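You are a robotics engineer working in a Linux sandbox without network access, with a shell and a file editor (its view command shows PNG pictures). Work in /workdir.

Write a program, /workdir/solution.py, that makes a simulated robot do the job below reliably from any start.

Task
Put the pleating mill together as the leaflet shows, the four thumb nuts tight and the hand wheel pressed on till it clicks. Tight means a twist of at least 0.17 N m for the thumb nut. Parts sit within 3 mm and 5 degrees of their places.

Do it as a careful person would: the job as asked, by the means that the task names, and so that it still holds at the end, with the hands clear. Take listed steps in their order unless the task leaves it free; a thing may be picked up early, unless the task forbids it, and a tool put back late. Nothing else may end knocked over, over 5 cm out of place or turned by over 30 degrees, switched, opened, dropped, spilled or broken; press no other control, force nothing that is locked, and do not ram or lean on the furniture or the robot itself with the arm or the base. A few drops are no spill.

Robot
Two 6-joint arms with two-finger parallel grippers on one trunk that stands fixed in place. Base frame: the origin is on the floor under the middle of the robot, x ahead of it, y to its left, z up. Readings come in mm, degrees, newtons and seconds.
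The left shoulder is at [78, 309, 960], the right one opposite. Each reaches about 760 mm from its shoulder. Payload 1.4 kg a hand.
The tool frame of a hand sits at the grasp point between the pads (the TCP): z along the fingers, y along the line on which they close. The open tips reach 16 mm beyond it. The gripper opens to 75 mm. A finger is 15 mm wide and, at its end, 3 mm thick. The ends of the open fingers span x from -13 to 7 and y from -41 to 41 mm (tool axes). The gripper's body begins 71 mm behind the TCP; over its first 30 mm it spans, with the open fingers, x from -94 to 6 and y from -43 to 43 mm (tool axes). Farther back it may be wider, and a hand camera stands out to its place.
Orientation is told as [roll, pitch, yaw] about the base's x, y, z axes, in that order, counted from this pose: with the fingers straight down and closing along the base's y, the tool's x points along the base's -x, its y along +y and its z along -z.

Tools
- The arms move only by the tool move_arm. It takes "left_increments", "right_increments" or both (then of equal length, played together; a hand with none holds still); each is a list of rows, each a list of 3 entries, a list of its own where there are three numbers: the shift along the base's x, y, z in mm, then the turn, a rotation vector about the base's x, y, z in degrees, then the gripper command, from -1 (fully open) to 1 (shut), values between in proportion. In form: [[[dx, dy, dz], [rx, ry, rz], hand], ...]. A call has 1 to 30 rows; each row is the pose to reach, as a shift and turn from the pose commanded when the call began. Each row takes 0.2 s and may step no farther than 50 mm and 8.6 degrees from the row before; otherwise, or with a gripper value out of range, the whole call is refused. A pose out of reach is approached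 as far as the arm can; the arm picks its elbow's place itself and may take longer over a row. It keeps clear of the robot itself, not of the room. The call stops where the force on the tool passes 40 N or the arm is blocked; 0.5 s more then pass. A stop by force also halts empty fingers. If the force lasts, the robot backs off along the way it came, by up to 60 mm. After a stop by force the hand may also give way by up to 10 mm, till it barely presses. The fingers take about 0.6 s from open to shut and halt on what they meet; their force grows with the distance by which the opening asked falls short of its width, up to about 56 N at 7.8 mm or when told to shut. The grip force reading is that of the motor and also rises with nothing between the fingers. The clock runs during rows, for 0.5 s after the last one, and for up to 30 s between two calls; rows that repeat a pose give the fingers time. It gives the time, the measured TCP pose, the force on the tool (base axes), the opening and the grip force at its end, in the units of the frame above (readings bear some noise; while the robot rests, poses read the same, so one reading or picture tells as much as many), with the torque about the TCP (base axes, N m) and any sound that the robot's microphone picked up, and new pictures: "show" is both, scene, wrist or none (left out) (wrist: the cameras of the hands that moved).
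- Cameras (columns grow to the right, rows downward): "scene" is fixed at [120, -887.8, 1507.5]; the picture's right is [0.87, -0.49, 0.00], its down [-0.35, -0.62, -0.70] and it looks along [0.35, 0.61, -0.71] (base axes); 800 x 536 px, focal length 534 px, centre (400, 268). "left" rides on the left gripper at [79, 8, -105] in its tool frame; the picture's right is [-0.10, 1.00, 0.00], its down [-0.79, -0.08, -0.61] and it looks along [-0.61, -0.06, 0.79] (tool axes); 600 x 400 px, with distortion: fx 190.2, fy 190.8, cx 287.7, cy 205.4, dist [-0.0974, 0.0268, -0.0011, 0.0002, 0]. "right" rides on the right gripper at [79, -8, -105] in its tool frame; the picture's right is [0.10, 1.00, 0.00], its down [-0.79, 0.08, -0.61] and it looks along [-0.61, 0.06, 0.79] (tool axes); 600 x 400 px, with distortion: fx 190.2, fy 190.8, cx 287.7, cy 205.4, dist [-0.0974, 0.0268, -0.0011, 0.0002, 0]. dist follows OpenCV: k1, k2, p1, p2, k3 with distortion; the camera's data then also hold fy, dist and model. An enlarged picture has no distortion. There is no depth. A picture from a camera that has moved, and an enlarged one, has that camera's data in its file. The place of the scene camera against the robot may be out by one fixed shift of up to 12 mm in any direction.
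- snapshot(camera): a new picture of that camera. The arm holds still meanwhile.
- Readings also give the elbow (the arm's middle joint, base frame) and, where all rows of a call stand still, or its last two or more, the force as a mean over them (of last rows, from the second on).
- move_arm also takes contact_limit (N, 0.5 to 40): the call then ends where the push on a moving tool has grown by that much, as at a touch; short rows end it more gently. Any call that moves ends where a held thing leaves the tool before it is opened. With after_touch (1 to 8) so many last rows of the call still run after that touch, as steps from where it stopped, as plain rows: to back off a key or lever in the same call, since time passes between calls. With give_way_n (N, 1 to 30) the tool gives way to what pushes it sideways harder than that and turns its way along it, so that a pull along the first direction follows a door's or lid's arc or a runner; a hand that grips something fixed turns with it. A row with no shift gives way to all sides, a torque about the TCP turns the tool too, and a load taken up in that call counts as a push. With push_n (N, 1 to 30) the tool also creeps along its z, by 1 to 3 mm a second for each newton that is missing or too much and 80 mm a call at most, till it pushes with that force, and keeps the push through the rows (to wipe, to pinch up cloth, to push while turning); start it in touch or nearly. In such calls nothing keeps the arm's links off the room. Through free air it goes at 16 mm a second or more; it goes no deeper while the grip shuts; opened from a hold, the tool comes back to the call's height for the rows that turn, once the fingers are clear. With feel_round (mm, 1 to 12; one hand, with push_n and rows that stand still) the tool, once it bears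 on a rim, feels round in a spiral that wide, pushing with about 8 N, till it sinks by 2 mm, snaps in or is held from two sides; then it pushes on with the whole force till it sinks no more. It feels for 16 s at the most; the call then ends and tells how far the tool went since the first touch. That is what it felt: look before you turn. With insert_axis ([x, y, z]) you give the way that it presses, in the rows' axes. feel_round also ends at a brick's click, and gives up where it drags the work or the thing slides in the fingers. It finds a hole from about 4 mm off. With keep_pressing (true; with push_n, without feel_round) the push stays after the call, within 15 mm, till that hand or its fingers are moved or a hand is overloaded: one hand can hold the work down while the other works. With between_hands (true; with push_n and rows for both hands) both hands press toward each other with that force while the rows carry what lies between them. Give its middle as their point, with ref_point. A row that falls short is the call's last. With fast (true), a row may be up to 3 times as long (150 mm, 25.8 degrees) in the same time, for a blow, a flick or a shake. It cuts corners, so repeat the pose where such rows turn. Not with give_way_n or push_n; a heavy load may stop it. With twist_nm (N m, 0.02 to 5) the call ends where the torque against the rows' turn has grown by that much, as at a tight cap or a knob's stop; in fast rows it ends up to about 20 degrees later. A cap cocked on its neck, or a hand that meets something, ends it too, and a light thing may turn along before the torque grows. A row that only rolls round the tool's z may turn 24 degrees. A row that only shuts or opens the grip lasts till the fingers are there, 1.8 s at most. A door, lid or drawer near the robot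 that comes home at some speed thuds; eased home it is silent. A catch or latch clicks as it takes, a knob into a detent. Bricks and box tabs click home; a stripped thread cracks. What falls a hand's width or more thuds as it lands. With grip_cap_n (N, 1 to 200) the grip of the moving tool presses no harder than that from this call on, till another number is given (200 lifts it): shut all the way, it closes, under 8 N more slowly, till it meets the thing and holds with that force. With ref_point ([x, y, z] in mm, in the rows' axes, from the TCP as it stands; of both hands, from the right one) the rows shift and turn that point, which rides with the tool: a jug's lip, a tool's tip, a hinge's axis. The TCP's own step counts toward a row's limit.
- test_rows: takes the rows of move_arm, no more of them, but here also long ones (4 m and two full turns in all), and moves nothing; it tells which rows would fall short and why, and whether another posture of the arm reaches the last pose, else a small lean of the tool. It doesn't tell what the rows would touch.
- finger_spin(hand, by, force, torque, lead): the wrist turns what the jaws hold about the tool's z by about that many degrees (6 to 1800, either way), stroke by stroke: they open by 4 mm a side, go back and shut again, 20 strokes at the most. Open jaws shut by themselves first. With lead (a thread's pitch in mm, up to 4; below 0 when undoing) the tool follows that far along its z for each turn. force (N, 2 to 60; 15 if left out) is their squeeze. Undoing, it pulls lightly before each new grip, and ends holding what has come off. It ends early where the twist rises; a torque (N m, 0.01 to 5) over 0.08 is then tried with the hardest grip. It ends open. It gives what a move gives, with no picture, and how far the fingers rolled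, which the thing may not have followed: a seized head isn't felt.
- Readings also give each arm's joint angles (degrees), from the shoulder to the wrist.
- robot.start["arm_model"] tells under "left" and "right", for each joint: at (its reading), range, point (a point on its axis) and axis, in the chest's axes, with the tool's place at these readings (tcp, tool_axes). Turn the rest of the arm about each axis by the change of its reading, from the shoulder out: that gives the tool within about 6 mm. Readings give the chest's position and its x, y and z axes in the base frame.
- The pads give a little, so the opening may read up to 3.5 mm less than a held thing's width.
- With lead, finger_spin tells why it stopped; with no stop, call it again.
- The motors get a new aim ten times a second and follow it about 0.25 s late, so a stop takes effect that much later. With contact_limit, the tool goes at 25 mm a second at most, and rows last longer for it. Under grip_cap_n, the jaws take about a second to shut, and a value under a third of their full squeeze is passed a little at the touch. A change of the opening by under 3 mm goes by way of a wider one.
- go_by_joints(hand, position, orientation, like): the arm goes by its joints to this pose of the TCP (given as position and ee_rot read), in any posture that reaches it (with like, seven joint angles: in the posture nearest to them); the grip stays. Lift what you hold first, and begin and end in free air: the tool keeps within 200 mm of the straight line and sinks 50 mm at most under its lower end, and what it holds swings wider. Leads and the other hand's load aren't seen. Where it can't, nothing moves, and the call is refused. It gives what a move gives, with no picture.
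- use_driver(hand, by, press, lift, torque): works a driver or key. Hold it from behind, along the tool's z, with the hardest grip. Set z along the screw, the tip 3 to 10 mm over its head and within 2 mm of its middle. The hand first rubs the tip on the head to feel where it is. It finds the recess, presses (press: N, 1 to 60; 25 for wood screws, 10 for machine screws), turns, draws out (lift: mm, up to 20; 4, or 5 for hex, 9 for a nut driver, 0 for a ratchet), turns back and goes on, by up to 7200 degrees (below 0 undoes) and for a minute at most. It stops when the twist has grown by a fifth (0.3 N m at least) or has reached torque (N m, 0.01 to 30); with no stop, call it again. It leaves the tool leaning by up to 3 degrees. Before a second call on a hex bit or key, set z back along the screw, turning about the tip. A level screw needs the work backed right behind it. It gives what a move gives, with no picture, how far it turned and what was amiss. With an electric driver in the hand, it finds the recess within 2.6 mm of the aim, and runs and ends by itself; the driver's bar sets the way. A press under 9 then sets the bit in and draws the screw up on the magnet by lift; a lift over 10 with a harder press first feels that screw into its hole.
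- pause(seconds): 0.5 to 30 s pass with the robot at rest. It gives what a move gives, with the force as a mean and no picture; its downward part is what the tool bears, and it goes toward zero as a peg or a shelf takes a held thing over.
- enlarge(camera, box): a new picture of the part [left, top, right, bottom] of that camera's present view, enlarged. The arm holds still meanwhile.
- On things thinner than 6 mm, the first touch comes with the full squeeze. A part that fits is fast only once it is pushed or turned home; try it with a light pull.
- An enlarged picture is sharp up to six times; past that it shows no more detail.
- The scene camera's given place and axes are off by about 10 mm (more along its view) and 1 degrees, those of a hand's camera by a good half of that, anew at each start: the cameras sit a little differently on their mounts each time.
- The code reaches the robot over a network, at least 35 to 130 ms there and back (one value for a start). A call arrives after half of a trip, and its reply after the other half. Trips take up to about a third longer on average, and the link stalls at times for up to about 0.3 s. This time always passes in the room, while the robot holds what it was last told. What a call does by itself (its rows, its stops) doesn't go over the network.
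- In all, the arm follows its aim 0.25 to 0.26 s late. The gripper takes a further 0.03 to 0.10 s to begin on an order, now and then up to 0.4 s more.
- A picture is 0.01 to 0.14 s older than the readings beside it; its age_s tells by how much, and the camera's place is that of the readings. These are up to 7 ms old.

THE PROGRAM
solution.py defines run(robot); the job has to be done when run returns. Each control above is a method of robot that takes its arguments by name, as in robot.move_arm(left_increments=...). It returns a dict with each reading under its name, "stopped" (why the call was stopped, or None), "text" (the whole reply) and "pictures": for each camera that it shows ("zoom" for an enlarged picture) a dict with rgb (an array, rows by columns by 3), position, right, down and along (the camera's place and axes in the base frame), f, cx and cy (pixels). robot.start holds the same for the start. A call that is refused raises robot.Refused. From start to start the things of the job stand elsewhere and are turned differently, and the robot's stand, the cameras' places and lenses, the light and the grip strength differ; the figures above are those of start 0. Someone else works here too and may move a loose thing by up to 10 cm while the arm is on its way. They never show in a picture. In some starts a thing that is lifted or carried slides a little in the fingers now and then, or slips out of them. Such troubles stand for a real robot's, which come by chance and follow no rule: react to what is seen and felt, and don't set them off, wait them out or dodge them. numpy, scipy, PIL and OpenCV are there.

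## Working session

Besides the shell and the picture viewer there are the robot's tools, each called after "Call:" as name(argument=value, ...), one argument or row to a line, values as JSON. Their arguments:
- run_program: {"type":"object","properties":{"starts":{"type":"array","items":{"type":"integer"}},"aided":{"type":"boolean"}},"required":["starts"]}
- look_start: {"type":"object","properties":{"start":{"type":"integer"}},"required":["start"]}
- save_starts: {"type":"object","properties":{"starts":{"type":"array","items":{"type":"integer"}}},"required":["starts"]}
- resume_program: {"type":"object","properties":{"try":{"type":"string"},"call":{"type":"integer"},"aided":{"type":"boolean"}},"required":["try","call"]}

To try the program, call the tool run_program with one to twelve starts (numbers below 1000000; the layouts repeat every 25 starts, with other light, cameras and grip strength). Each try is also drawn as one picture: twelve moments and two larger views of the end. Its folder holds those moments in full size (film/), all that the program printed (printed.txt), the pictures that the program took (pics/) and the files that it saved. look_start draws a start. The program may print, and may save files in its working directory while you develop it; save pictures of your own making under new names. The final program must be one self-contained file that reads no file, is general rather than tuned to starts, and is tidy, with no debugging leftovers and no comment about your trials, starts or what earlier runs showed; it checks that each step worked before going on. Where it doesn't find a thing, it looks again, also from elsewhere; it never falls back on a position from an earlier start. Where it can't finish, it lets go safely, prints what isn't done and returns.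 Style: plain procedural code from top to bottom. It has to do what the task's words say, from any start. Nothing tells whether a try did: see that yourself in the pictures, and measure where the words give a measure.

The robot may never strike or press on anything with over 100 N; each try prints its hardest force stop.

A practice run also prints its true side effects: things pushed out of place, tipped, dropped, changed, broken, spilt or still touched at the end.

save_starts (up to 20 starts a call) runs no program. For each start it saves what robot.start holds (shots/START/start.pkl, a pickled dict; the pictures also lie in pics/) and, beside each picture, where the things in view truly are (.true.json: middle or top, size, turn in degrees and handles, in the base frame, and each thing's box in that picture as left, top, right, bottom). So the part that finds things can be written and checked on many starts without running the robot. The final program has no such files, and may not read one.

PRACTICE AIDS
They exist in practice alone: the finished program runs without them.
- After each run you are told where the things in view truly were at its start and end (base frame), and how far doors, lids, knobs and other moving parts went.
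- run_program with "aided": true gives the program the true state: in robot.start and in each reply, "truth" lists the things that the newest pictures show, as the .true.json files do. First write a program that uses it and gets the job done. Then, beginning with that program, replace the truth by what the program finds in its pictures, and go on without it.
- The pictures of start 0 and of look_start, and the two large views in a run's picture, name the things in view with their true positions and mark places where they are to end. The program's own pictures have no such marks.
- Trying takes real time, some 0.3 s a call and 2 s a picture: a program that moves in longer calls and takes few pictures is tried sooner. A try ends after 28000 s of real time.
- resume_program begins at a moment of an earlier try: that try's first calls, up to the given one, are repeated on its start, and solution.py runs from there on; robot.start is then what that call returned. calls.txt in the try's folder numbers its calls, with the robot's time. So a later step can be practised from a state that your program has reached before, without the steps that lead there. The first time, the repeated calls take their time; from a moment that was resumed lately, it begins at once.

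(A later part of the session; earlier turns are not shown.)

```bash
cd /workdir && cat src/f_calibration.py src/g_finding.py
```

```text
# ---------------------------------------------------------------- pictures

def camera_mount(hand, errors=None):
    """The camera's pose in the tool's frame."""
    return nudged(np.eye(4), (arms[hand]['errors'] if errors is None else errors)[10:16]) @ arms[hand]['mount']


def refresh(view):
    """Places a view by the present calibration."""
    tool = true_pose(view['by'], view['joints'])
    view.update(tool=tool, T=tool @ camera_mount(view['by']), hand=finger_things(tool, view['opening']) + [(GRIPPER_BODY, tool)])
    return view


def enlarged(hand, box):
    reply = job['robot'].enlarge(camera=hand, box=[int(round(edge)) for edge in box])
    job['last'] = reply  # dev
    picture, arm = reply['pictures']['zoom'], arms[hand]
    view = make_view(picture['rgb'], None, picture['f'], picture['cx'], picture['cy'])
    drift = distance(picture_pose(picture) @ inv(arm['mount']), chain(hand, arm['read'])[0])[0]
    view.update(by=hand, joints=arm['read'], opening=opening_of(hand), drift=drift)
    return refresh(view)


def steady_view(hand, box):
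    view = enlarged(hand, box)
    if view['drift'] > 2.5:
        say('drift', view['drift'])  # dev
        wait(0.8)
        view = enlarged(hand, box)
    return view


def look(hand, points, margin=6):
    """An enlarged picture from the hand's camera that shows these points."""
    lens = arms[hand]['lens']
    c = apply(inv(tool_pose(hand) @ camera_mount(hand)), points)
    xy = np.clip(c[:, :2] / np.maximum(c[:, 2:], 5), -1.5, 1.5)
    r2 = np.sum(xy ** 2, 1, keepdims=True)
    pixels = xy * (1 + lens['dist'][0] * r2 + lens['dist'][1] * r2 ** 2) * lens['f'] + [lens['cx'], lens['cy']]
    size = np.array(lens['rgb'].shape[1::-1], float)
    half = size / 2 * np.clip(np.max((np.ptp(pixels, axis=0) + 2 * margin) / size), 1 / 6, 0.62)
    middle = np.clip((pixels.min(0) + pixels.max(0)) / 2, half, size - half)
    return steady_view(hand, np.r_[middle - half, middle + half])


def look_wide(hand):
    """The part of the camera's view that lies before the finger tips."""
    lens = arms[hand]['lens']
    return steady_view(hand, np.array([-0.79, -1, 0.79, 0.05]) * lens['f'] + [lens['cx'], lens['cy']] * 2)


def colour_mask(view, colour):
    """How much each pixel is of this colour, with the table taken as grey."""
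    if 'hsv' not in view:
        rgb = cv2.GaussianBlur(view['rgb'].astype(np.float32), (0, 0), 0.8) + 2
        few = rgb[::6, ::6].reshape(-1, 3)
        plain = few[(np.ptp(few, axis=1) < 0.27 * few.max(1)) & (few.max(1) > 75)]
        view['hsv'] = cv2.cvtColor(rgb / np.float32(np.median(plain, 0) if len(plain) > 50 else 150), cv2.COLOR_RGB2HSV)
    hue, saturation, value = view['hsv'].transpose(2, 0, 1)
    if colour in HUES:
        middle, spread, least = HUES[colour]
        return np.clip(1.5 - np.abs(wrap(hue - middle)) / spread, 0, 1) * np.clip((saturation - least) / 0.12 + 0.5, 0, 1)
    low, high = GREYS[colour]
    level = np.clip(np.minimum(value - low, high - value) / 0.1 + 0.5, 0, 1)
    return level * np.clip(((0.33 if colour == 'black' else 0.2) - saturation) / 0.1 + 0.5, 0, 1)


HUES = {'red': (357, 13, 0.35), 'wood': (25, 11, 0.28), 'gold': (42, 13, 0.38), 'green': (140, 28, 0.3), 'blue': (220, 22, 0.4)}
GREYS = {'black': (-1, 0.56), 'grey': (0.45, 9), 'white': (1.1, 9)}


def mask_view(view, mask):
    """The view with a mask in place of its picture."""
    plain = make_view(np.dstack([mask * 255] * 3).astype(np.uint8), view['T'], view['f'], view['cx'], view['cy'])
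    return dict(plain, hand=view['hand'])


def peaks_on_plane(view, mask, height, radius, least, count):
    """The places at this height round which the mask is densest, and after them others that cover the rest of it."""
    xs, ys = np.arange(280, 765, 2.0), np.arange(-700, 500, 2.0)
    points, places = grid(xs, ys, [height]), []
    pixels = project(view, points)
    inside = in_picture(view, pixels, 0) & ((points - view['T'][:3, 3]) @ view['T'][:3, 2] > 20)
    plane = sample(mask.astype(np.float32), pixels.reshape(len(xs), len(ys), 2)) * inside.reshape(len(xs), len(ys))
    plane = cv2.GaussianBlur(plane, (0, 0), radius / 3, borderType=cv2.BORDER_CONSTANT)
    merit = ((plane > least) * (plane + (plane >= cv2.dilate(plane, np.ones((int(radius) | 1,) * 2))))).ravel()
    while len(places) < count and merit.any():
        places.append(points[merit.argmax()])
        merit[norm(points - places[-1]) < 0.8 * radius] = 0
    return np.reshape(places, (-1, 3))


def best_match(view, shape, poses, moves, others=(), slack=2):
    """Of the poses, each shifted by each of the moves, the one that matches best, and its score."""
    scores = np.array([match_poses(view, shape, T, moves, others, slack) for T in poses])
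    k, m = np.unravel_index(scores.argmax(), scores.shape)
    return shifted(poses[k], moves[m]), scores[k, m]


# ---------------------------------------------------------------- calibration

USUAL_ERRORS = np.r_[-0.4, -0.4, 0.6, 0, 0, 0, 0.04, -0.02, 0.4, 0.1, 0.6, np.zeros(8)]
ERROR_SPREAD = np.r_[0.7, 0.6, 0.6, 3.5, 3, 3, 0.03, 0.05, 0.2, 0.4, 0.6, 0.3, 0.4, 0.12, 0.12, 0.15, 3, 2, 2]


def fit_camera_mount(views):
    """How the camera sits against its given place, from pictures of the fingers at several openings."""
    views = [dict(view, T=arms[view['by']]['mount'], hand=[]) for view in views]
    shapes = [finger_outline(view['opening']) for view in views]
    T = np.eye(4)
    for reach, step, slack in ((16, 1.6, 4), (3, 0.6, 1)):
        moves = grid(*[span(reach, step)] * 3)
        scores = sum(match_poses(view, shape, T, moves, slack=slack, limit=40) for view, shape in zip(views, shapes))
        T = shifted(T, moves[scores.argmax()])
    T, share, _ = fit_shape(views, shapes, T, [8, 8, 8, 0.5, 0.5, 0.5], reaches=(8, 6, 5, 5, 4, 4, 3, 3, 2.5, 2, 2, 2))
    return offset(T, np.eye(4)), share


def find_base(view, guesses, yaws):
    """The base near one of the guessed places, in a view that may be some degrees off."""
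    red = cv2.morphologyEx(colour_mask(view, 'red'), cv2.MORPH_CLOSE, np.ones((9, 9)))
    red = mask_view(view, cv2.morphologyEx(red, cv2.MORPH_OPEN, np.ones((13, 13))))
    shape = SHAPES['base']
    rim = dict(shape, edges=shape['edges'][shape['edges'][:, 2] < -1])
    best, score = None, 0
    for p in guesses:
        T, _ = best_match(red, rim, [pose(p, rz(yaw)) for yaw in yaws], grid(span(42, 3.5), span(42, 3.5), [0]), slack=5)
        T = fit_shape([red], rim, T, [20, 20, 20, 4, 4, 5], reaches=(20, 15, 12, 10, 8, 6, 4))[0]
        for reaches in ((14, 12, 10, 8, 6, 4, 3, 3, 2, 2), (6, 5, 4, 3, 3, 2, 2)):
            fitted, share, count = fit_shape([view], shape, T, [20, 20, 20, 5, 5, 5], reaches=reaches)
            if share * min(count / 330, 1) > score:
                best, score = fitted, share * min(count / 330, 1)
        if score > 0.55:
            break
    return best, score


def red_places(view):
    return list(peaks_on_plane(view, colour_mask(view, 'red'), BASE_TOP, 60, 0.3, 3))


def calibrate():
    """The errors of both arms and the mill's place that best explain all sightings of the base."""
    hands = [hand for hand in HANDS if any(sighting[0] == hand for sighting in job['sightings'])]
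    spread = np.concatenate([[200, 200, 50]] + [ERROR_SPREAD for _ in hands])
    place = [*job['mill'][:2, 3], yaw_of(job['mill'])]
    prior = np.concatenate([place] + [USUAL_ERRORS + np.r_[np.zeros(10), arms[hand]['mount error'], 0, 0, 0] for hand in hands])

    def misses(x):
        mill, rows = pose([x[0], x[1], BASE_TOP], rz(x[2])), []
        for hand, errors in zip(hands, x[3:].reshape(-1, 19)):
            mount, shift = camera_mount(hand, errors), shift_of(hand, errors)
            rows += [offset(mill, shifted(chain(hand, bent(hand, q, errors))[0], shift) @ mount @ seen) / np.repeat([0.6, 0.14], 3)
                     for by, q, seen in job['sightings'] if by == hand]
        return np.r_[np.ravel(rows), (x - prior) / spread]

    start = np.concatenate([place] + [arms[hand]['errors'] for hand in hands])
    result = least_squares(misses, start, x_scale=spread, loss='soft_l1', f_scale=2.5, ftol=1e-4, max_nfev=15)
    job['mill'] = pose([result.x[0], result.x[1], BASE_TOP], rz(result.x[2]))
    for hand, errors in zip(hands, result.x[3:].reshape(-1, 19)):
        arms[hand].update(errors=errors, shift=shift_of(hand, errors))
    job['misses'] = result.fun[:-len(start)].reshape(-1, 6)  # dev


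def note_sighting(view, T):
    job['sightings'].append((view['by'], view['joints'], inv(view['T']) @ T))
    calibrate()


def viewpoints(hand, target, ranges, tilts=(0, 12, 24, 36)):
    """Tool poses well within reach from which the target lies before the finger tips, at one of these ranges."""
    poses = []
    for yaw, tilt, side, reach in grid([-60, -30, 0, 30, 60], tilts, [-18, 0, 18], ranges):
        R = rz(bearing(hand, target)) @ rx(side) @ ry(-tilt) @ rz(yaw) @ DOWN
        poses.append(pose(target - R @ (arms[hand]['mount'][:3, 3] + ry(-17) @ [0, 0, reach]), R))
    poses = np.array(poses)
    return poses[(room_to_move(hand, poses) > 22) & (poses[:, 2, 3] > BASE_TOP + POST_TOP + 60)]


def calibrate_arm(hand, wanted):
    """Looks at the base from postures that differ as much as they can."""
    used, good = [], 0
    while good < wanted and len(used) < 2 * wanted:
        poses = viewpoints(hand, job['mill'][:3, 3], (285, 340))
        joints = joints_for(hand, poses)[0]
        if used:
            k = np.argmax(np.min([norm((joints - q) * [2, 1, 1, 1, 1, 0.5]) for q in used], 0))
        else:
            k = np.argmin(norm(joints - np.median(joints, 0)))
        used.append(joints[k])
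        move(hand, [poses[k]], opening=FULL_OPENING)
        wait(0.5)
        view = look(hand, apply(job['mill'], SHAPES['base']['corners']), 6 if good > 1 else 22)
        T, share = find_base(view, [job['mill'][:3, 3]] + red_places(view), yaw_of(job['mill']) + span(9, 3))
        say('sighting', hand, share, offset(job['mill'], T))  # dev
        if share > 0.42:
            note_sighting(view, T)
            good += 1
    return good >= 3
# ---------------------------------------------------------------- finding the parts
# A thing has a kind, a pose T and a state: loose, held, placed or fixed.

KINDS = {  # how many, colour, after how many degrees it looks the same again
    'rack': (1, 'wood', 360),
    'top plate': (1, 'red', 180),
    'spring': (4, 'blue', 0),
    'side guide': (2, 'green', 180),
    'pressure bar': (2, 'gold', 180),
    'feed block': (1, 'wood', 180),
    'tray': (1, 'white', 180),
    'thumb nut': (4, 'black', 0),
    'cheek': (2, 'grey', 180),
    'steel roller': (1, 'grey', 360),
    'brass roller': (1, 'gold', 180),
    'hand wheel': (1, 'black', 360),
}
ON_RACK = {'steel roller': (0, 0, 23), 'brass roller': (57.5, 0, 25), 'hand wheel': (-62, 0, 26.5)}
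UPRIGHT = (0, 0, 1)
FALLEN = {  # the axes that may point up once a part has fallen over
    'cheek': [(0, 1, 0), (1, 0, 0), (0, 0, -1)], 'feed block': [(0, 1, 0), (1, 0, 0)], 'side guide': [(0, 1, 0)], 'pressure bar': [(0, 1, 0)],
    'tray': [(0, 1, 0), (1, 0, 0), (0, 0, -1)], 'spring': [(1, 0, 0)], 'thumb nut': [(1, 0, 0), (0, 0, -1)], 'hand wheel': [(0, -1, 0), (0, 1, 0)]}
SURVEY = [('right', 490, -150, 24), ('right', 490, -440, 24), ('right', 400, -460, 10), ('right', 400, -130, 10),
          ('left', 400, 200, 10), ('left', 490, 150, 24), ('left', 490, 340, 24), ('left', 350, 330, 3), ('left', 350, 40, 3),
          ('right', 350, -290, 3), ('right', 540, -300, 32), ('right', 470, -580, 20), ('left', 520, 60, 32)]


def up_of(T):
    """The axis of a part that points up."""
    return tuple(int(share) for share in np.round(T[2, :3] / np.abs(T[2, :3]).max() / 1.999))


def rest_pose(kind, up):
    """The pose of a part that lies on the plane z = 0 with this axis up, its middle over the origin."""
    R = rx(180) if up[2] < 0 else turn(90 * np.cross(up, UPRIGHT))
    corners = SHAPES[kind]['corners'] @ R.T
    return pose(-np.r_[(corners.min(0) + corners.max(0))[:2] / 2, corners[:, 2].min()], R)


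def settled(kind, T):
    """The pose into which a part that is set down leaning falls."""
    rest, corners = rest_pose(kind, up_of(T)), apply(T, SHAPES[kind]['corners'])
    return pose([*apply(T, inv(rest)[:3, 3])[:2], corners[:, 2].min()], rz(yaw_of(T @ inv(rest)))) @ rest


def solids(things):
    return [(SHAPES[thing['kind']], thing['T']) for thing in things]


def corners_of(thing):
    return apply(thing['T'], SHAPES[thing['kind']]['corners'])


def things_of(kind, *states):
    return [thing for thing in job['things'] if thing['kind'] == kind and (not states or thing['state'] in states)]


def others_than(*things):
    return [other for other in job['things'] if other['state'] != 'held' and all(other is not thing for thing in things)]


def missing_kinds():
    return [kind for kind in KINDS if len(things_of(kind)) < KINDS[kind][0]]


def silhouette(view, things, grow=0):
    mask = np.zeros(view['rgb'].shape[:2], np.uint8)
    for shape, T in things:
        for corners in shape['hulls']:
            points = apply(T, corners)
            if np.all((points - view['T'][:3, 3]) @ view['T'][:3, 2] > 10):
                cv2.fillConvexPoly(mask, cv2.convexHull(np.round(project(view, points) * 8).astype(np.int32)), 1, shift=3)
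    return (cv2.dilate(mask, np.ones((2 * grow + 1,) * 2)) if grow else mask) > 0


def pixels_per_mm(view, p):
    return view['f'] / norm(p - view['T'][:3, 3])


def busy_mask(view):
    """Where there are edges, as opposed to the bare table."""
    return np.clip(2.5 * cv2.blur(edge_strength(view)[0].max(0).clip(0), (5, 5)), 0, 1)


def likeness(view, kind, T, others):
    """How well the colours bear out that a part of this kind is at T: it fills its outline and ends there."""
    colour, part = KINDS[kind][1], [(SHAPES[kind], T)]
    mask, grow = colour_mask(view, colour), int(3 * pixels_per_mm(view, T[:3, 3])) + 2
    inside = silhouette(view, part) & ~silhouette(view, view['hand'] + [other for other in others if other[0] is not SHAPES['rack']], 2)
    around = silhouette(view, part, 2 * grow) & ~silhouette(view, part, grow)
    cover = mask[inside].mean() if inside.sum() > 30 else 0.6
    stray = (busy_mask(view) if colour == 'grey' else mask) * ~silhouette(view, view['hand'] + others, 2 * grow)
    spill = stray[around].mean() if around.any() else 0
    return min((cover + 0.35 * (colour == 'white')) / 0.6, 1) * (1 - spill)


def share_in_sight(view, shape, T, others):
    facing = ~hidden(view['T'][:3, 3], outline(view, shape['edges'], T)[0], [(shape, T)])
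    return len(seen_edges(view, shape, T, others)) / max(facing.sum(), 1)


def spread_on_table(view, T, around):
    """The stiffness of a fit that lets a part slide and turn on the table but not tip; its height shows only from close by."""
    R, close = np.kron(np.eye(2), T[:3, :3]), norm(T[:3, 3] - view['T'][:3, 3]) < 225
    return R.T @ np.diag(1 / np.square([6, 6, 3 if close else 1, 0.3, 0.3, around])) @ R


def search(view, kind, T, reach, yaws, others):
    """The best pose of a part that is shifted along the table from T and turned by one of the yaws, and a score from 0 to 1."""
    shape, step = SHAPES[kind], max(reach / 7, 1.5)
    others = [other for other in others if norm(other[1][:2, 3] - T[:2, 3]) < 250]
    slack = int(np.clip(0.8 * step * pixels_per_mm(view, T[:3, 3]), 2, 7))
    poses = [pose(T[:3, 3], rz(yaw) @ T[:3, :3]) for yaw in yaws]
    T, _ = best_match(view, shape, poses, grid(span(reach, step), span(reach, step), [0]), others, slack)
    reaches = np.maximum(np.array([2.5, 2, 1.5, 1, 0.7, 0.5, 0.3]) * slack, 2)
    T = fit_shape([view], shape, T, spread_on_table(view, T, 8 if len(yaws) > 1 else 0.1), others, reaches)[0]
    share = edge_support(view, shape, T, others)
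    job['why'] = (share, share_in_sight(view, shape, T, others), likeness(view, kind, T, others))  # dev
    return T, share * min(share_in_sight(view, shape, T, others) / 0.6, 1) * likeness(view, kind, T, others)


def search_near(view, kind, T, others, reach=8):
    return search(view, kind, T, reach, span(reach, 4) if KINDS[kind][2] or lean_of(T) > 20 else [0], others)


def places_of(view, kind, fallen):
    """Where else the view has the colour of this kind. A part that has fallen may also lie on the base or the rack."""
    count, colour, _ = KINDS[kind]
    size = np.ptp(SHAPES[kind]['corners'], axis=0)
    grounds = things_of('base') * (colour != 'red') + things_of('rack') * (colour != 'wood') if fallen else []
    mask = colour_mask(view, colour) * ~silhouette(view, view['hand'] + solids(others_than(*grounds)), 4)
    mask, count = (mask * busy_mask(view), 24) if colour == 'grey' else (mask, count + 2)
    places = peaks_on_plane(view, mask, TABLE + 0.6 * size[2], size.max() / 2, 0.12, count)
    for p in places:
        p[2] = TABLE
        for ground in grounds:
            low, high = np.sort(apply(inv(ground['T']), [p]) - SHAPES[ground['kind']]['hulls'][0], 0)[[0, -1]]
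            p[2] += (high - low)[2] * np.all(low[:2] * high[:2] < 0)
    return places


def stray_edges(view, shape, T):
    """How much of an edge the picture shows within a part's outline where the part has none."""
    scale, plain = pixels_per_mm(view, T[:3, 3]), np.uint8(silhouette(view, [(shape, T)]) & ~silhouette(view, view['hand'], 3))
    size, plain = np.sqrt(plain.sum() + 1), cv2.erode(plain, np.ones((2 * int(2 * scale) + 3,) * 2))
    for pixel in outline(view, shape['edges'][seen_edges(view, shape, T)], T)[1]:
        cv2.circle(plain, np.int32(pixel), int(1.8 * scale) + 2, 0, -1)
    return np.sum(edge_strength(view)[0].max(0).clip(0) * plain) / size


def search_rests(view, kind, p, fallen, found=()):
    """The best pose and score of a part that stands near p or, if it may have fallen, lies there in any way."""
    shape, others = SHAPES[kind], solids(others_than())
    for up in [UPRIGHT] + FALLEN.get(kind, []) * fallen:
        yaws = np.arange(0, max(KINDS[kind][2], 1) if up == UPRIGHT else 360, 10.0)
        found += (search(view, kind, shifted(rest_pose(kind, up), p), 6 + np.ptp(shape['corners'], axis=0).max() / 5, yaws, others),)
    plain = fallen and KINDS[kind][2] == 180
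    return max(found, key=lambda one: one[1] * np.exp(0.12 * (up_of(one[0]) == UPRIGHT) - (plain and 0.1 * stray_edges(view, shape, one[0]))))


def look_at(hand, kind, T, around=14):
    corners = apply(T, SHAPES[kind]['corners'])
    return look(hand, box_corners(corners.min(0) - [around, around, 0], corners.max(0) + [around, around, 0]))


def reaches_into(thing, other):
    return penetrates(SHAPES[other['kind']], apply(inv(other['T']) @ thing['T'], SHAPES[thing['kind']]['edges'][None, :, :3]), 3)[0]


def is_taken(kind, T):
    """Whether a thing is known to be at this place, or a part there would overlap with the mill or with one of its own kind."""
    part = {'kind': kind, 'T': T}
    firm = things_of('base') + things_of(kind, 'loose') + [thing for thing in job['things'] if thing['state'] == 'placed']
    return (any(norm(thing['T'][:3, 3] - T[:3, 3]) < 14 for thing in others_than())
            or any(reaches_into(part, thing) or reaches_into(thing, part) for thing in firm))


def confirm(hand, kind, T, fallen):
    """Takes a closer look at a candidate, and adds it to the things if it holds up."""
    view, corners = look_at(hand, kind, T, 28), apply(T, SHAPES[kind]['corners'])
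    T, score = search_near(view, kind, T, solids(others_than()), 5)
    if fallen:
        T, score = search_rests(view, kind, np.r_[corners.mean(0)[:2], corners[:, 2].min()], fallen, ((T, score),))
    say('confirm', kind, T[:3, 3], up_of(T), yaw_of(T), score, np.array(job['why']))  # dev
    if score < 0.31 or is_taken(kind, T):
        return
    job['things'].append({'kind': kind, 'T': T, 'state': 'fixed' if kind == 'rack' else 'loose'})
    for name, p in ON_RACK.items() if kind == 'rack' else ():
        if name in missing_kinds() and (not fallen or search_near(view, name, T @ pose(p), solids(others_than()))[1] > 0.25):
            job['things'].append({'kind': name, 'T': T @ pose(p), 'state': 'loose'})


def find_in_view(hand, fallen):
    view = look_wide(hand)
    for kind in KINDS:
        if kind in missing_kinds() and (fallen or kind not in ON_RACK):
            found = [search_rests(view, kind, p, fallen) for p in places_of(view, kind, fallen)]
            for T, score in sorted(found, key=lambda one: -one[1]):
                if score > 0.18 and kind in missing_kinds() and not is_taken(kind, T):
                    say('candidate', kind, T[:3, 3], score)  # dev
                    confirm(hand, kind, T, fallen)


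def survey(fallen, near=None):
    """Looks over the table till every part is found, first where one was last known to be."""
    stops = [(hand, pose([x, y, 985], tool_turn(0, tilt))) for hand, x, y, tilt in SURVEY]
    if near is not None:
        hand = min(HANDS, key=lambda hand: norm(arm_axis(hand)[:2] - near[:2]))
        poses = viewpoints(hand, np.r_[near[:2], TABLE], (290, 340, 400), (0, 12, 24, 36, 48))
        stops.sort(key=lambda stop: norm(apply(stop[1], [-40, 0, 240])[:2] - near[:2]))
        stops = [(hand, T) for T in poses[np.argsort(tilt_of(poses) + 0.2 * poses[:, 2, 3] + 20 * poses[:, 0, 0])[:1]]] + stops
    for hand, T in stops:
        if missing_kinds():
            travel(hand, T, FULL_OPENING)
            wait(0.5)
            find_in_view(hand, fallen)
```

```bash
cd /workdir && cat src/h_planning.py
```

```text
# ---------------------------------------------------------------- keeping clear of things

MAP_CORNER, MAP_SIZE = np.array([120, -850]), np.array([760, 1450])
MARGINS = (1.5, 3, 5, 8, 12)
CRUISE = TABLE + 72
ROBOT_STAND = box_corners([100, -430, 0], [160, 430, 862])


def surface_points(hulls, gap):
    points = []
    for corners in hulls:
        for a, b, c in corners[ConvexHull(corners).simplices]:
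            n = int(3 * max(norm(b - a), norm(c - a), norm(c - b)) / gap) + 1
            shares = grid(np.arange(n + 1), np.arange(n + 1)) / n
            points.append(a + shares[shares.sum(1) < 1.001] @ [b - a, c - a])
    points = np.vstack([np.vstack(hulls)] + points)
    return points[np.unique(np.floor(points / gap), axis=0, return_index=True)[1]]


def hand_points(hand, opening):
    """Points all over the hand in the tool's frame; the fourth number picks the margin that each one needs."""
    if 'skin' not in arms[hand]:
        hulls = FINGERS[1]['hulls']
        finger = np.vstack([hulls[0], surface_points(hulls[:1], 4), surface_points(hulls[1:], 7)])
        palm = np.vstack([PALMS[hand]['corners'], surface_points(PALMS[hand]['hulls'], 9)])
        arms[hand]['skin'] = np.c_[finger, finger[:, 2] < -22], palm[palm[:, 2] > -140]
    finger, palm = arms[hand]['skin']
    finger = finger + [0, opening / 2, 0, 0]
    return np.vstack([finger, finger * [1, -1, 1, 1], np.c_[palm, np.full(len(palm), 2)]])


def load_points(hand):
    """The same for the hand as it is now, with what it holds."""
    points, held = hand_points(hand, opening_of(hand)), arms[hand]['held']
    if held is not None:
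        part = apply(held['grip'], surface_points(SHAPES[held['kind']]['hulls'], 6))
        points = np.vstack([points, np.c_[part, np.zeros(len(part))]])
    return points


def height_maps(things):
    """For each margin, how high a point has to be over each place to keep that far from the things."""
    ground = np.zeros(MAP_SIZE, np.float32)
    hulls = [ROBOT_STAND] + [apply(T, corners) for shape, T in solids(things) for corners in shape['hulls']]
    for points in sorted(hulls, key=lambda points: points[:, 2].max()):
        cells = np.round((points[:, :2] - MAP_CORNER)[:, ::-1] * 8).astype(np.int32)
        cv2.fillConvexPoly(ground, cv2.convexHull(cells), float(points[:, 2].max()), shift=3)
    discs = [cv2.getStructuringElement(cv2.MORPH_ELLIPSE, (2 * int(margin) + 1,) * 2) for margin in MARGINS]
    return np.array([cv2.dilate(ground, disc) + margin for disc, margin in zip(discs, MARGINS)])


def table_map():
    """Where the table is sure to be: amid the things that stand on it."""
    table, points = np.zeros(MAP_SIZE, np.uint8), np.vstack([corners_of(thing) for thing in job['things']])
    cv2.fillConvexPoly(table, cv2.convexHull(np.int32(points[:, :2] - MAP_CORNER)[:, ::-1].copy()), 1)
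    return cv2.dilate(table, np.ones((17, 17)))


def headroom(poses, points, maps, levels=(0,), floor=TABLE + 2.4):
    """For each level of margins and each pose, how far the points could sink; below 0 they are too near to something."""
    poses, rooms = np.float32(poses).reshape(-1, 4, 4), []
    xyz, classes = np.float32(np.c_[points[:, :3], np.ones(len(points))].T), points[:, 3].astype(np.int32)
    for first in range(0, max(len(poses), 1), 300):
        x, y, z = (poses[first:first + 300, axis] @ xyz for axis in range(3))
        cells = (np.clip(x - MAP_CORNER[0] + 0.5, 0, MAP_SIZE[0] - 1).astype(np.int32) * MAP_SIZE[1]
                 + np.clip(y - MAP_CORNER[1] + 0.5, 0, MAP_SIZE[1] - 1).astype(np.int32))
        over_floor = (z - floor - 1.5 * classes).min(1)
        rooms.append([np.minimum((z - maps.ravel()[cells + np.minimum(classes + level, 4) * MAP_SIZE.prod()]).min(1), over_floor)
                      for level in levels])
    return np.concatenate(rooms, 1)


def raised(hand, T, height):
    """The pose T that much higher, tilted outward if the arm would not reach it otherwise."""
    wanted, angle = min(room_to_move(hand, T), 12), np.radians(bearing(hand, T[:3, 3]))
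    poses = np.array([pose(T[:3, 3] + [0, 0, height], turn([tilt * np.sin(angle), -tilt * np.cos(angle), 0]) @ T[:3, :3])
                      for tilt in range(20)])
    return poses[np.argmax(np.minimum(room_to_move(hand, poses), wanted))]


def swing(hand, A, B):
    """Rows from A to B along which each joint turns evenly."""
    a, b = joints_for(hand, A)[0], joints_for(hand, B)[0]
    way = [chain(hand, a + (b - a) * share)[0] for share in np.linspace(0, 1, 13)]
    count = int(12 * np.max(np.divide([distance(*pair) for pair in zip(way[:-1], way[1:])], [44, 7.8]))) + 1
    return [chain(hand, a + (b - a) * share)[0] for share in eased(count, 4 if count > 2 else 2)]


def travel(hand, goal, opening=None):
    """Goes up, over everything and down to the goal; the other arm gets out of the way first."""
    other = HANDS[hand == 'right']
    if not arms[other].get('parked', True):
        park(other)
    arms[hand].update(parked=False, told=None)
    start, maps = tool_pose(hand), height_maps(others_than())
    opening = arms[hand]['opening'] if opening is None else opening
    points = np.vstack([load_points(hand), hand_points(hand, opening)])
    floor = CRUISE if distance(start, goal)[0] > 70 else TABLE + 15
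    lifts = np.maximum(-headroom([start, goal], points, maps, (3,), floor)[0], 0)
    for _ in range(12):
        A, B = raised(hand, start, lifts[0]), raised(hand, goal, lifts[1])
        over = swing(hand, A, B)
        rooms = headroom(over, points, maps, (3,), floor - 12)[0]
        if rooms.min() > -1:
            break
        share = (rooms.argmin() + 0.5) / len(over)
        lifts += (3 - rooms.min()) * np.minimum(2 * np.array([1 - share, share]), 1)
    up = straight(start, A) if lifts[0] > 1 else []
    down = straight(B, goal) if lifts[1] > 1 else []
    return follow(hand, up + over + down, [arms[hand]['opening']] * len(up) + [opening] * len(over + down))


def park(hand):
    travel(hand, pose([330, 400 * SIDE[hand], 960], tool_turn(10 * SIDE[hand], 5)))
    arms[hand]['parked'] = True


# ---------------------------------------------------------------- choosing grasps
# A part is gripped by one of its boxes: middle, half sizes, and the axes along which the fingers may close.
# A box without depth stands for the side of a cylinder.

GRIP_BOXES = {
    'cheek': [((x, 0, 29), (13.8, 9, 29), 'yz') for x in (-21.2, 21.2)] + [((x, 0, 52), (13.8, 9, 6), 'x') for x in (-21.2, 21.2)],
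    'steel roller': [((0, 0, 0), (12.7, 30, 0), 'x')],
    'brass roller': [((0, 0, 0), (12.7, 30, 0), 'x')],
    'feed block': [((0, 0, 18), (27.8, 29, 18), 'xyz')],
    'side guide': [((0, 0, 8), (23, 6, 8), 'xyz')],
    'tray': [((0, 0, 11), (20.5, 27.5, 10.5), 'y'), ((0, 0, 11), (25, 23, 10.5), 'x'), ((23.7, 0, 11), (1.3, 21, 10.5), 'x')],
    'pressure bar': [((0, 0, 6), (35, 9, 6), 'xyz')],
    'spring': [((0, 0, 10), (0, 7.5, 10), 'y'), ((0, 0, 10), (5, 5, 10), 'z')],
    'top plate': [((0, 0, 14), (0, 7.5, 10), 'y')],
    'thumb nut': [((0, 0, 10.5), (0, 11.6, 5.5), 'y'), ((0, 0, 8), (5, 5, 8), 'z')],
    'hand wheel': [((0, 0, 0), (20.3, 9, 0), 'x'), ((0, 0, 0), (14, 9, 14), 'y')],
}
HALF_TURNS = [np.eye(4), pose(R=rz(180))]
ROLLS = [pose(R=ry(angle)) for angle in span(36, 6)]
SPINS = [pose(R=rz(angle)) for angle in range(0, 360, 10)]
SYMMETRIES = {'spring': SPINS, 'thumb nut': SPINS, 'steel roller': ROLLS, 'brass roller': [A @ B for A in HALF_TURNS for B in ROLLS],
              'hand wheel': [pose(R=ry(angle)) for angle in range(0, 360, 6)]}
ENTRIES = {  # heights over its seat: where a part first meets the mill, where it may be let go, where it is safely guided
    'cheek': (102, 0, 20), 'steel roller': (39, 15, 20), 'brass roller': (16, 7.5, 11), 'feed block': (46, 5, 15), 'side guide': (10, 0, 5),
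    'tray': (6, 0, 0), 'pressure bar': (44, 0, 15), 'spring': (32, 0, 22), 'top plate': (12, 0, 5), 'thumb nut': (8.3, 0, 0),
    'hand wheel': (11, 0, 0)}
STROKE_ROOM = 15
GRASPS = {}


def penetrates(shape, points, depth=0.0):
    """For each set of points, whether one of them lies in the shape."""
    result = np.zeros(len(points), bool)
    low, high = shape['corners'].min(0) - 2, shape['corners'].max(0) + 2
    row, column = np.nonzero(np.all((points > low) & (points < high), -1))
    for planes in shape['solids']:
        result[row[(points[row, column] @ planes[:, :3].T + planes[:, 3]).max(1) < -depth]] = True
    return result


def box_grasps(middle, half, axis, up):
    """Tool poses that close on the box along this axis from above, and what speaks against each."""
    y = np.eye(3)[axis]
    frame = pose(middle, np.c_[np.cross(y, up), y, up])
    a, width, b = np.abs(frame[:3, :3].T @ half) * [1, 2, 1]
    face = grid(np.linspace(-a, a, int(a) + 1), [0], np.linspace(-b, b, int(b * (1 if a else 2)) + 1))
    heights = np.arange(max(-b - 9, b - 26) + 1.5, b - 3, 2.5) if b or up[2] else [-7.5, -5, -3, -1.5]
    choices = grid(span(a + 3, 6 if a > 8 else 3), heights, span(52, 4), [0, 180])
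    poses = np.array([pose([u, 0, w], tool_turn(0, tilt) @ rz(flip)) @ pose([0, 0, -16]) for u, w, tilt, flip in choices])
    x, _, z = np.einsum('nji,npj->inp', poses[:, :3, :3], face - poses[:, None, :3, 3])
    touch = (x > -7.5) & (x < 6) & (np.abs(z) < 16)
    count = np.maximum(touch.sum(1), 1)
    mid_x, mid_z = (x * touch).sum(1) / count, (z * touch).sum(1) / count
    spread = np.sqrt((touch * ((x - mid_x[:, None]) ** 2 + (z - mid_z[:, None]) ** 2)).sum(1) / count)
    depth = np.minimum(16 - mid_z, 1.3 * np.minimum(6 - mid_x, mid_x + 7.5))
    keep = (spread > 1.6) & (depth > 2.4) & (choices[:, 2] * np.cos(np.radians(choices[:, 3])) > -38)
    return frame @ poses[keep], np.full(keep.sum(), width), 10 / spread[keep] + 14 / depth[keep] + max(width - 60, 0) / 2 + 1.5 * (axis == 0 and 0 < b < 10)


def grasps_of(kind, up=UPRIGHT):
    """All grasps on a part whose axis up points upward, as tool poses in its frame, widths and costs."""
    key, shape = (kind, up), SHAPES[kind]
    if key not in GRASPS:
        found = [box_grasps(middle, np.array(half), 'xyz'.index(axis), np.array(up, float))
                 for middle, half, axes in GRIP_BOXES[kind] for axis in axes if not up['xyz'.index(axis)]]
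        poses, widths, costs = (np.concatenate(column) for column in zip(*found))
        if kind == 'top plate':
            poses, widths, costs = np.concatenate([spin @ poses for spin in SPINS[:18]]), np.tile(widths, 18), np.tile(costs, 18)
        lever = poses[:, :3, 3] + 8 * poses[:, :3, 2] - shape['corners'].mean(0)
        costs = costs + 0.04 * norm(np.cross(lever, up))
        lowest = ((poses[:, :3, :3] @ FINGERS[1]['hulls'][0].T + poses[:, :3, 3:]).transpose(0, 2, 1) @ up).min(1)
        costs[lowest < (shape['corners'] @ up).min() + 2.5] = np.inf
        keep = np.zeros(len(poses), bool)
        for width in np.unique(widths):
            points, rows = hand_points('right', width + 3.5), np.flatnonzero((widths == width) & np.isfinite(costs))
            points = np.c_[points[points[:, 2] > -75, :3], np.ones(np.sum(points[:, 2] > -75))]
            for some in np.array_split(rows, len(rows) // 500 + 1):
                keep[some] = ~penetrates(shape, (poses[some, :3] @ points.T).transpose(0, 2, 1), -1.2)
        GRASPS[key] = poses[keep], widths[keep], costs[keep]
    return GRASPS[key]


def tilt_of(T):
    return np.degrees(np.arccos(np.clip(-T[..., 2, 2], -1, 1)))


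def reach_costs(hand, poses, rise=0.0, steepest=56):
    """What speaks against each tool pose as far as the arm goes; with rise it has to move well there and that much higher."""
    room = room_to_move(hand, poses)
    if rise:
        room = np.minimum(room, room_to_move(hand, poses + pose([0, 0, rise]) - np.eye(4))) - 4
    tilt = tilt_of(poses)
    cost = 0.025 * tilt + (0.01 if rise else 0.004) * np.maximum(tilt - 26, 0) ** 2 + 0.008 * np.maximum(26 - room, 0) ** 2
    return np.where((room >= 0) & (tilt < steepest), cost + 1.5 * np.abs(poses[..., 2, 1]), np.inf)


def crowding_costs(hand, poses, widths, maps, gaps):
    """What speaks against each tool pose as far as the things around go, and the opening that suits there."""
    costs, openings = np.full(len(poses), np.inf), np.zeros(len(poses))
    for width in np.unique(widths):
        for gap, penalty in gaps:
            rows, opening = np.flatnonzero((widths == width) & (costs > penalty)), min(width + 2 * gap, FULL_OPENING)
            free = headroom(poses[rows], hand_points(hand, opening), maps, (0, 1, 2)) >= 0
            cost = penalty + np.array([np.inf, 3, 1, 0])[free.sum(0)]
            openings[rows] = np.where(cost < costs[rows], opening, openings[rows])
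            costs[rows] = np.minimum(cost, costs[rows])
    return costs, openings


def best_grasp(hand, grasps, sites, limit=np.inf):
    """The cheapest grasp that works at every site. A site offers several part poses, each at a cost of its own.

    Gives the cost, the grasp, its width, and for each site the number of the pose, the tool's pose and its opening."""
    poses, widths, costs = grasps
    tools = [site['tools'] if 'tools' in site else np.array(site['poses'])[:, None] @ poses for site in sites]
    tables = [reach_costs(hand, tool, site['rise']) + site['costs'] for tool, site in zip(tools, sites)]
    for T in sites[0].get('shunned', ()):
        tables[0] += 4 * (norm((tools[0] - T)[..., :3, 3]) + 50 * norm((tools[0] - T)[..., :3, 2]) < 16)
    openings = [np.full(table.shape, np.nan) for table in tables]
    while True:
        choices, totals = [table.argmin(0) for table in tables], costs + sum(table.min(0) for table in tables)
        order = np.argsort(totals)[:150]
        order = order[totals[order] < limit]
        if not len(order):
            return None
        k = order[0]
        if not any(np.isnan(opening[choice[k], k]) for opening, choice in zip(openings, choices)):
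            return {'cost': totals[k], 'hand': hand, 'grasp': poses[k], 'width': widths[k], 'choices': [choice[k] for choice in choices],
                    'tools': [tool[choice[k], k] for tool, choice in zip(tools, choices)],
                    'openings': [opening[choice[k], k] for opening, choice in zip(openings, choices)]}
        for site, tool, table, opening, choice in zip(sites, tools, tables, openings, choices):
            some = order[np.isnan(opening[choice[order], order]) & np.isfinite(sum(table.min(0)[order] for table in tables))]
            extra, opening[choice[some], some] = crowding_costs(hand, tool[choice[some], some], widths[some], site['maps'], site['gaps'])
            table[choice[some], some] += extra


def cheapest(plans):
    return min([plan for plan in plans if plan], key=lambda plan: plan['cost'], default=None)


def pick_site(thing):
    poses = [thing['T'] @ same for same in SYMMETRIES.get(thing['kind'], HALF_TURNS)]
    return {'poses': poses, 'costs': 0, 'rise': 0, 'maps': height_maps(others_than(thing)), 'gaps': ((10, 0), (5, 1)),
            'shunned': thing.get('shunned', [])}


def runs_back(good):
    """For each entry of a ring, how many good ones follow it backward without a gap, itself counted."""
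    return np.cumprod([np.roll(good, k, 0) for k in range(len(good))], 0).sum(0)


def seat_site(hand, kind, seat):
    """The places in which a part may be let go: its seat, or above it for parts that find the last of the way by themselves.

    The tray is set down short of its place, front edge first. A nut is best put on so that a long clockwise stroke can follow,
    and the wheel with the camera facing it."""
    entry, drop, _ = ENTRIES[kind]
    places = [(shifted(seat, [0, 0, height]), 0.3 * height) for height in np.arange(0, drop + 1, 2.5)]
    if kind == 'tray':
        places = [(seat @ pose([back - 25, 0, 0], ry(-pitch)) @ pose([25, 0, 0]), 0.02 * (pitch - 14) ** 2 + 0.1 * back)
                  for back in (6, 10) for pitch in range(11, 29, 3)]
    sames = SYMMETRIES.get(kind, HALF_TURNS)
    poses = np.array([job['mill'] @ place @ same for place, _ in places for same in sames])
    costs = np.repeat([cost for _, cost in places], len(sames))[:, None]
    if kind == 'thumb nut':
        strokes = runs_back(room_to_move(hand, poses[:, None] @ grasps_of(kind)[0]) > STROKE_ROOM)
        costs = np.where(strokes > 4, 60 / np.maximum(strokes, 1) + 200 / np.maximum(strokes.max(0), 1) - 13, np.inf)
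    if kind == 'hand wheel':
        costs = costs + 30 * (grasps_of(kind)[0][:, 1, 0] > -0.3) - 8
    return {'poses': poses, 'costs': costs, 'rise': entry + 10, 'maps': height_maps(others_than()), 'gaps': ((4, 0), (2.5, 0.7)),
            'parts': [(place, same) for place, _ in places for same in sames]}


def free_places(thing, hands):
    """Open places on the table that the hands reach with ease."""
    radius = norm(SHAPES[thing['kind']]['corners'][:, :2]).max()
    room = cv2.distanceTransform(np.uint8(height_maps(others_than(thing))[0] < TABLE) & job['table'], cv2.DIST_L2, 5)
    places = grid(np.arange(315 + radius, 600, 8), np.arange(-560, 300, 8.0))
    room = room[tuple((places - MAP_CORNER).astype(int).T)] - radius
    far = np.max([norm(places - arm_axis(hand)[:2]) for hand in hands], 0)
    merit, chosen = np.where(room > min(10, room.max() - 1), np.minimum(room, 50) - 0.3 * np.maximum(np.abs(far - 420) - 50, 0), -np.inf), []
    while len(chosen) < 5 and np.isfinite(merit.max()):
        chosen.append(places[merit.argmax()])
        merit[norm(places - chosen[-1]) < 45] = -np.inf
    return chosen


def table_site(thing, hands, up):
    """Free places on which the part could lie with this axis up."""
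    poses = [pose([x, y, TABLE], rz(yaw)) @ rest_pose(thing['kind'], up) for x, y in free_places(thing, hands) for yaw in range(0, 360, 15)]
    return dict(pick_site(thing), shunned=[], poses=np.reshape(poses, (-1, 4, 4)), gaps=((6, 0), (3, 1)))


def stage_site(thing, hand, then, up):
    """Places to put the part down, each at the cost of taking it up from there with the grasp of the plan then.

    A part that lay with another axis up may be left leaning, and falls the rest of the way by itself."""
    site = table_site(thing, {hand, then['hand']}, then['up'])
    tools = site['poses'] @ then['grasp']
    crowding = crowding_costs(then['hand'], tools, np.full(len(tools), then['width']), site['maps'], pick_site(thing)['gaps'])[0]
    period = (KINDS[thing['kind']][2] or 15) // 15 if then['up'] == UPRIGHT else 24
    costs = (reach_costs(then['hand'], tools) + crowding).reshape(-1, 24 // period, period)
    costs = np.repeat(costs.min(1, keepdims=True), 24 // period, 1).ravel()
    poses, costs = site['poses'][np.isfinite(costs)], costs[np.isfinite(costs), None]
    if up != then['up']:
        rest, lean = rest_pose(thing['kind'], then['up']), pose(R=turn(20 * np.cross(up, then['up'])))
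        lift = pose([0, 0, -apply(rest @ lean, SHAPES[thing['kind']]['corners'])[:, 2].min()])
        poses, costs = np.vstack([poses, lift @ poses @ lean]), np.vstack([costs, costs + 3])
    return dict(site, poses=poses, costs=costs)


def askew_site(thing, grasps):
    """Picks in which the pads meet the part at a slant and turn it their way as they close."""
    site = pick_site(thing)
    tools = (np.array(site['poses'])[:, None] @ grasps[0])[:, None]
    slants = grid(span(45, 15) if KINDS[thing['kind']][2] else [0], span(20, 10))
    pads, level = tools[..., :3, 3] + 8 * tools[..., :3, 2], np.cross(tools[..., :3, 1], [0, 0, 1])
    turns = slants[:, 0, None, None] * np.array([0, 0, 1]) + slants[:, 1, None, None] * level
    R = Rotation.from_rotvec(turns.reshape(-1, 3), degrees=True).as_matrix().reshape(*turns.shape, 3) @ tools[..., :3, :3]
    tools = np.repeat(tools, len(slants), 1)
    tools[..., :3, :3], tools[..., :3, 3] = R, pads - 8 * R[..., 2]
    return dict(site, tools=tools.reshape(-1, *tools.shape[2:]), costs=np.tile(2 + np.abs(slants) @ [0.04, 0.12], len(tools))[:, None],
                maps=height_maps(others_than()), gaps=((11, 0), (18, 0.2), (28, 0.4), (6, 1)))


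def grasps_between(kind, up, other_up):
    """The grasps that come from above in both ways of lying."""
    grasps = grasps_of(kind, up)
    return [column[grasps[0][:, :3, 2] @ other_up < -0.4] for column in grasps]


def relay_plan(hand, thing, then, limit, askew):
    """Brings the part to where the grasp of the plan then can take it."""
    up = up_of(thing['T'])
    grasps = grasps_between(thing['kind'], up, then['up'])
    if norm(thing['T'][:2, 3] - arm_axis(hand)[:2]) > 740:
        return None
    if askew:
        grasps = [column[(grasps[0][:, :3, 2] @ up > -0.94) & (grasps[0][:, :3, 0] @ up < 0)] for column in grasps]
    if not len(grasps[0]):
        return None
    site = askew_site(thing, grasps) if askew else pick_site(thing)
    tools = site['tools'] if askew else np.array(site['poses'])[:, None] @ grasps[0]
    keep, stage = np.isfinite(reach_costs(hand, tools).min(0)), stage_site(thing, hand, then, up)
    if not keep.any() or not len(stage['poses']):
        return None
    return best_grasp(hand, [column[keep] for column in grasps], [dict(site, tools=tools[:, keep]), stage], limit)


def best_relay(things, then, best):
    """The plan best, or a cheaper one that brings one of the things to where the plan then can begin."""
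    for askew, least in ((False, 5), (True, 10)):
        for thing in things:
            for hand in HANDS:
                extra = then['cost'] - 2 + 6 * thing.get('relays', 0)
                limit = (best['cost'] if best else np.inf) - extra
                plan = relay_plan(hand, thing, then, limit, askew) if limit > least else None
                if plan:
                    best = dict(plan, cost=plan['cost'] + extra, thing=thing, askew=askew)
    return best


def righting_plans(thing, final):
    """For each side on which the part can lie, the best way to stand it upright from a good place."""
    for up in FALLEN.get(thing['kind'], ()):
        grasps = grasps_between(thing['kind'], up, UPRIGHT)
        sites = {hand: [table_site(thing, {hand}, up), stage_site(thing, hand, final, up)] for hand in HANDS}
        plan = cheapest(best_grasp(hand, grasps, sites[hand]) for hand in HANDS if len(sites[hand][1]['poses']))
        if plan:
            yield dict(plan, up=up)


def plan_step(kind, seat):
    """The best way to get a part of this kind toward its seat: straight there, or first to a better place on the table."""
    sites = {hand: seat_site(hand, kind, seat) for hand in HANDS}
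    final = cheapest(best_grasp(hand, grasps_of(kind), [sites[hand]]) for hand in HANDS)
    if final is None:
        return None
    best, final['up'] = None, UPRIGHT
    things = sorted(things_of(kind, 'loose'), key=lambda thing: norm(thing['T'][:2, 3] - arm_axis(final['hand'])[:2]))
    for thing in things:
        for hand in HANDS if up_of(thing['T']) == UPRIGHT else ():
            plan = best_grasp(hand, grasps_of(kind), [pick_site(thing), sites[hand]], best['cost'] if best else np.inf)
            if plan:
                place, same = sites[hand]['parts'][plan['choices'][1]]
                best = dict(plan, thing=thing, place=place, same=same)
    best = best_relay(things, final, best)
    fallen = [thing for thing in things if up_of(thing['T']) != UPRIGHT]
    for then in righting_plans(fallen[0], final) if fallen and not best else ():
        best = best_relay(fallen, then, best)
    return best


def push_plan(hand, thing, way, length, height, turns, press=0):
    """The best way for the closed finger tips, at this height, to push a part that far along the way; or None.

    The hand is yawed, tilted and rolled by one of the turns. Where it barely reaches behind the part, it may press on its far edge so deep."""
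    middle, tips = corners_of(thing).mean(0), FINGERS[1]['hulls'][0] * [[[1, 1, 1]], [[1, -1, 1]]]
    skin = surface_points([apply(thing['T'], hull) for hull in SHAPES[thing['kind']]['hulls']], 4) - middle
    behind = np.max(-skin[np.abs(np.cross(skin, way)[:, 2]) < 9] @ way, initial=0)
    hands = np.array([pose(R=rz(yaw) @ ry(-tilt) @ rz(roll) @ DOWN) @ pose([3 * bool(press), 0, -16]) for yaw, tilt, roll in turns])
    hands[:, 2, 3] += height - (hands[:, 2, :3] @ tips.reshape(-1, 3).T + hands[:, 2, 3:]).min(1)
    starts = np.concatenate([hands + pose(np.r_[middle[:2], 0] - (behind + gap) * way) - np.eye(4) for gap in range(10 if press else 6, 40, 4)])
    path = np.array([starts + pose(share * (length + 8) * way) - np.eye(4) for share in np.linspace(0, 1, 5)])
    costs, points = reach_costs(hand, starts, 0, 66) + reach_costs(hand, path[-1], 0, 66) / 2, hand_points(hand, 0)
    dips = np.maximum(-headroom(starts, points[points[:, 3] == 0], height_maps([thing]), (1,), 0)[0], 0)
    rows = np.flatnonzero((np.cumsum(dips.reshape(-1, len(hands)) == 0, 0) < 2).ravel() & (dips <= press) & np.isfinite(costs))
    rooms = headroom(path[:, rows], points, height_maps(others_than(thing)), (0, 1)).reshape(2, 5, -1).min(1)
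    costs = costs[rows] + 0.3 * dips[rows] + np.array([np.inf, 4, 0])[(rooms >= 0).sum(0)]
    if not np.isfinite(costs).any():
        return None
    row = rows[costs.argmin()]
    return {'cost': costs.min(), 'hand': hand, 'thing': thing, 'tools': path[[0, -1], row], 'shift': length * way, 'dip': dips[row]}


def rake_plans(hand, thing):
    """Ways to draw a part nearer with the broad back of a finger, one for each direction that is free and keeps it on the table."""
    corners, maps = corners_of(thing), height_maps(others_than(thing))
    skin = surface_points([apply(thing['T'], hull) for hull in SHAPES[thing['kind']]['hulls']], 4)
    for course in span(75, 15):
        yaw = bearing(hand, corners.mean(0)) + course
        way = rz(yaw) @ [-1, 0, 0]
        free = headroom([pose(length * way) for length in range(5, 75, 5)], np.c_[skin, np.ones(len(skin))], maps, floor=0)[0] >= 0
        cells = (corners.mean(0) + np.arange(25, 95, 5)[:, None] * way)[:, :2] - MAP_CORNER
        length = 5 * np.cumprod(free & (job['table'][tuple(cells.astype(int).T)] > 0)).sum() - 5
        height = max(min(corners[:, 2].max() - 8, corners[:, 2].min() + 12), corners[:, 2].min() + 4.5)
        plan = push_plan(hand, thing, way, length, height, grid([yaw], np.arange(0, 66, 2), [-90, 90]), 12) if length > 15 else None
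        if plan:
            yield dict(plan, cost=plan['cost'] - 0.3 * length * np.cos(np.radians(course)))
```

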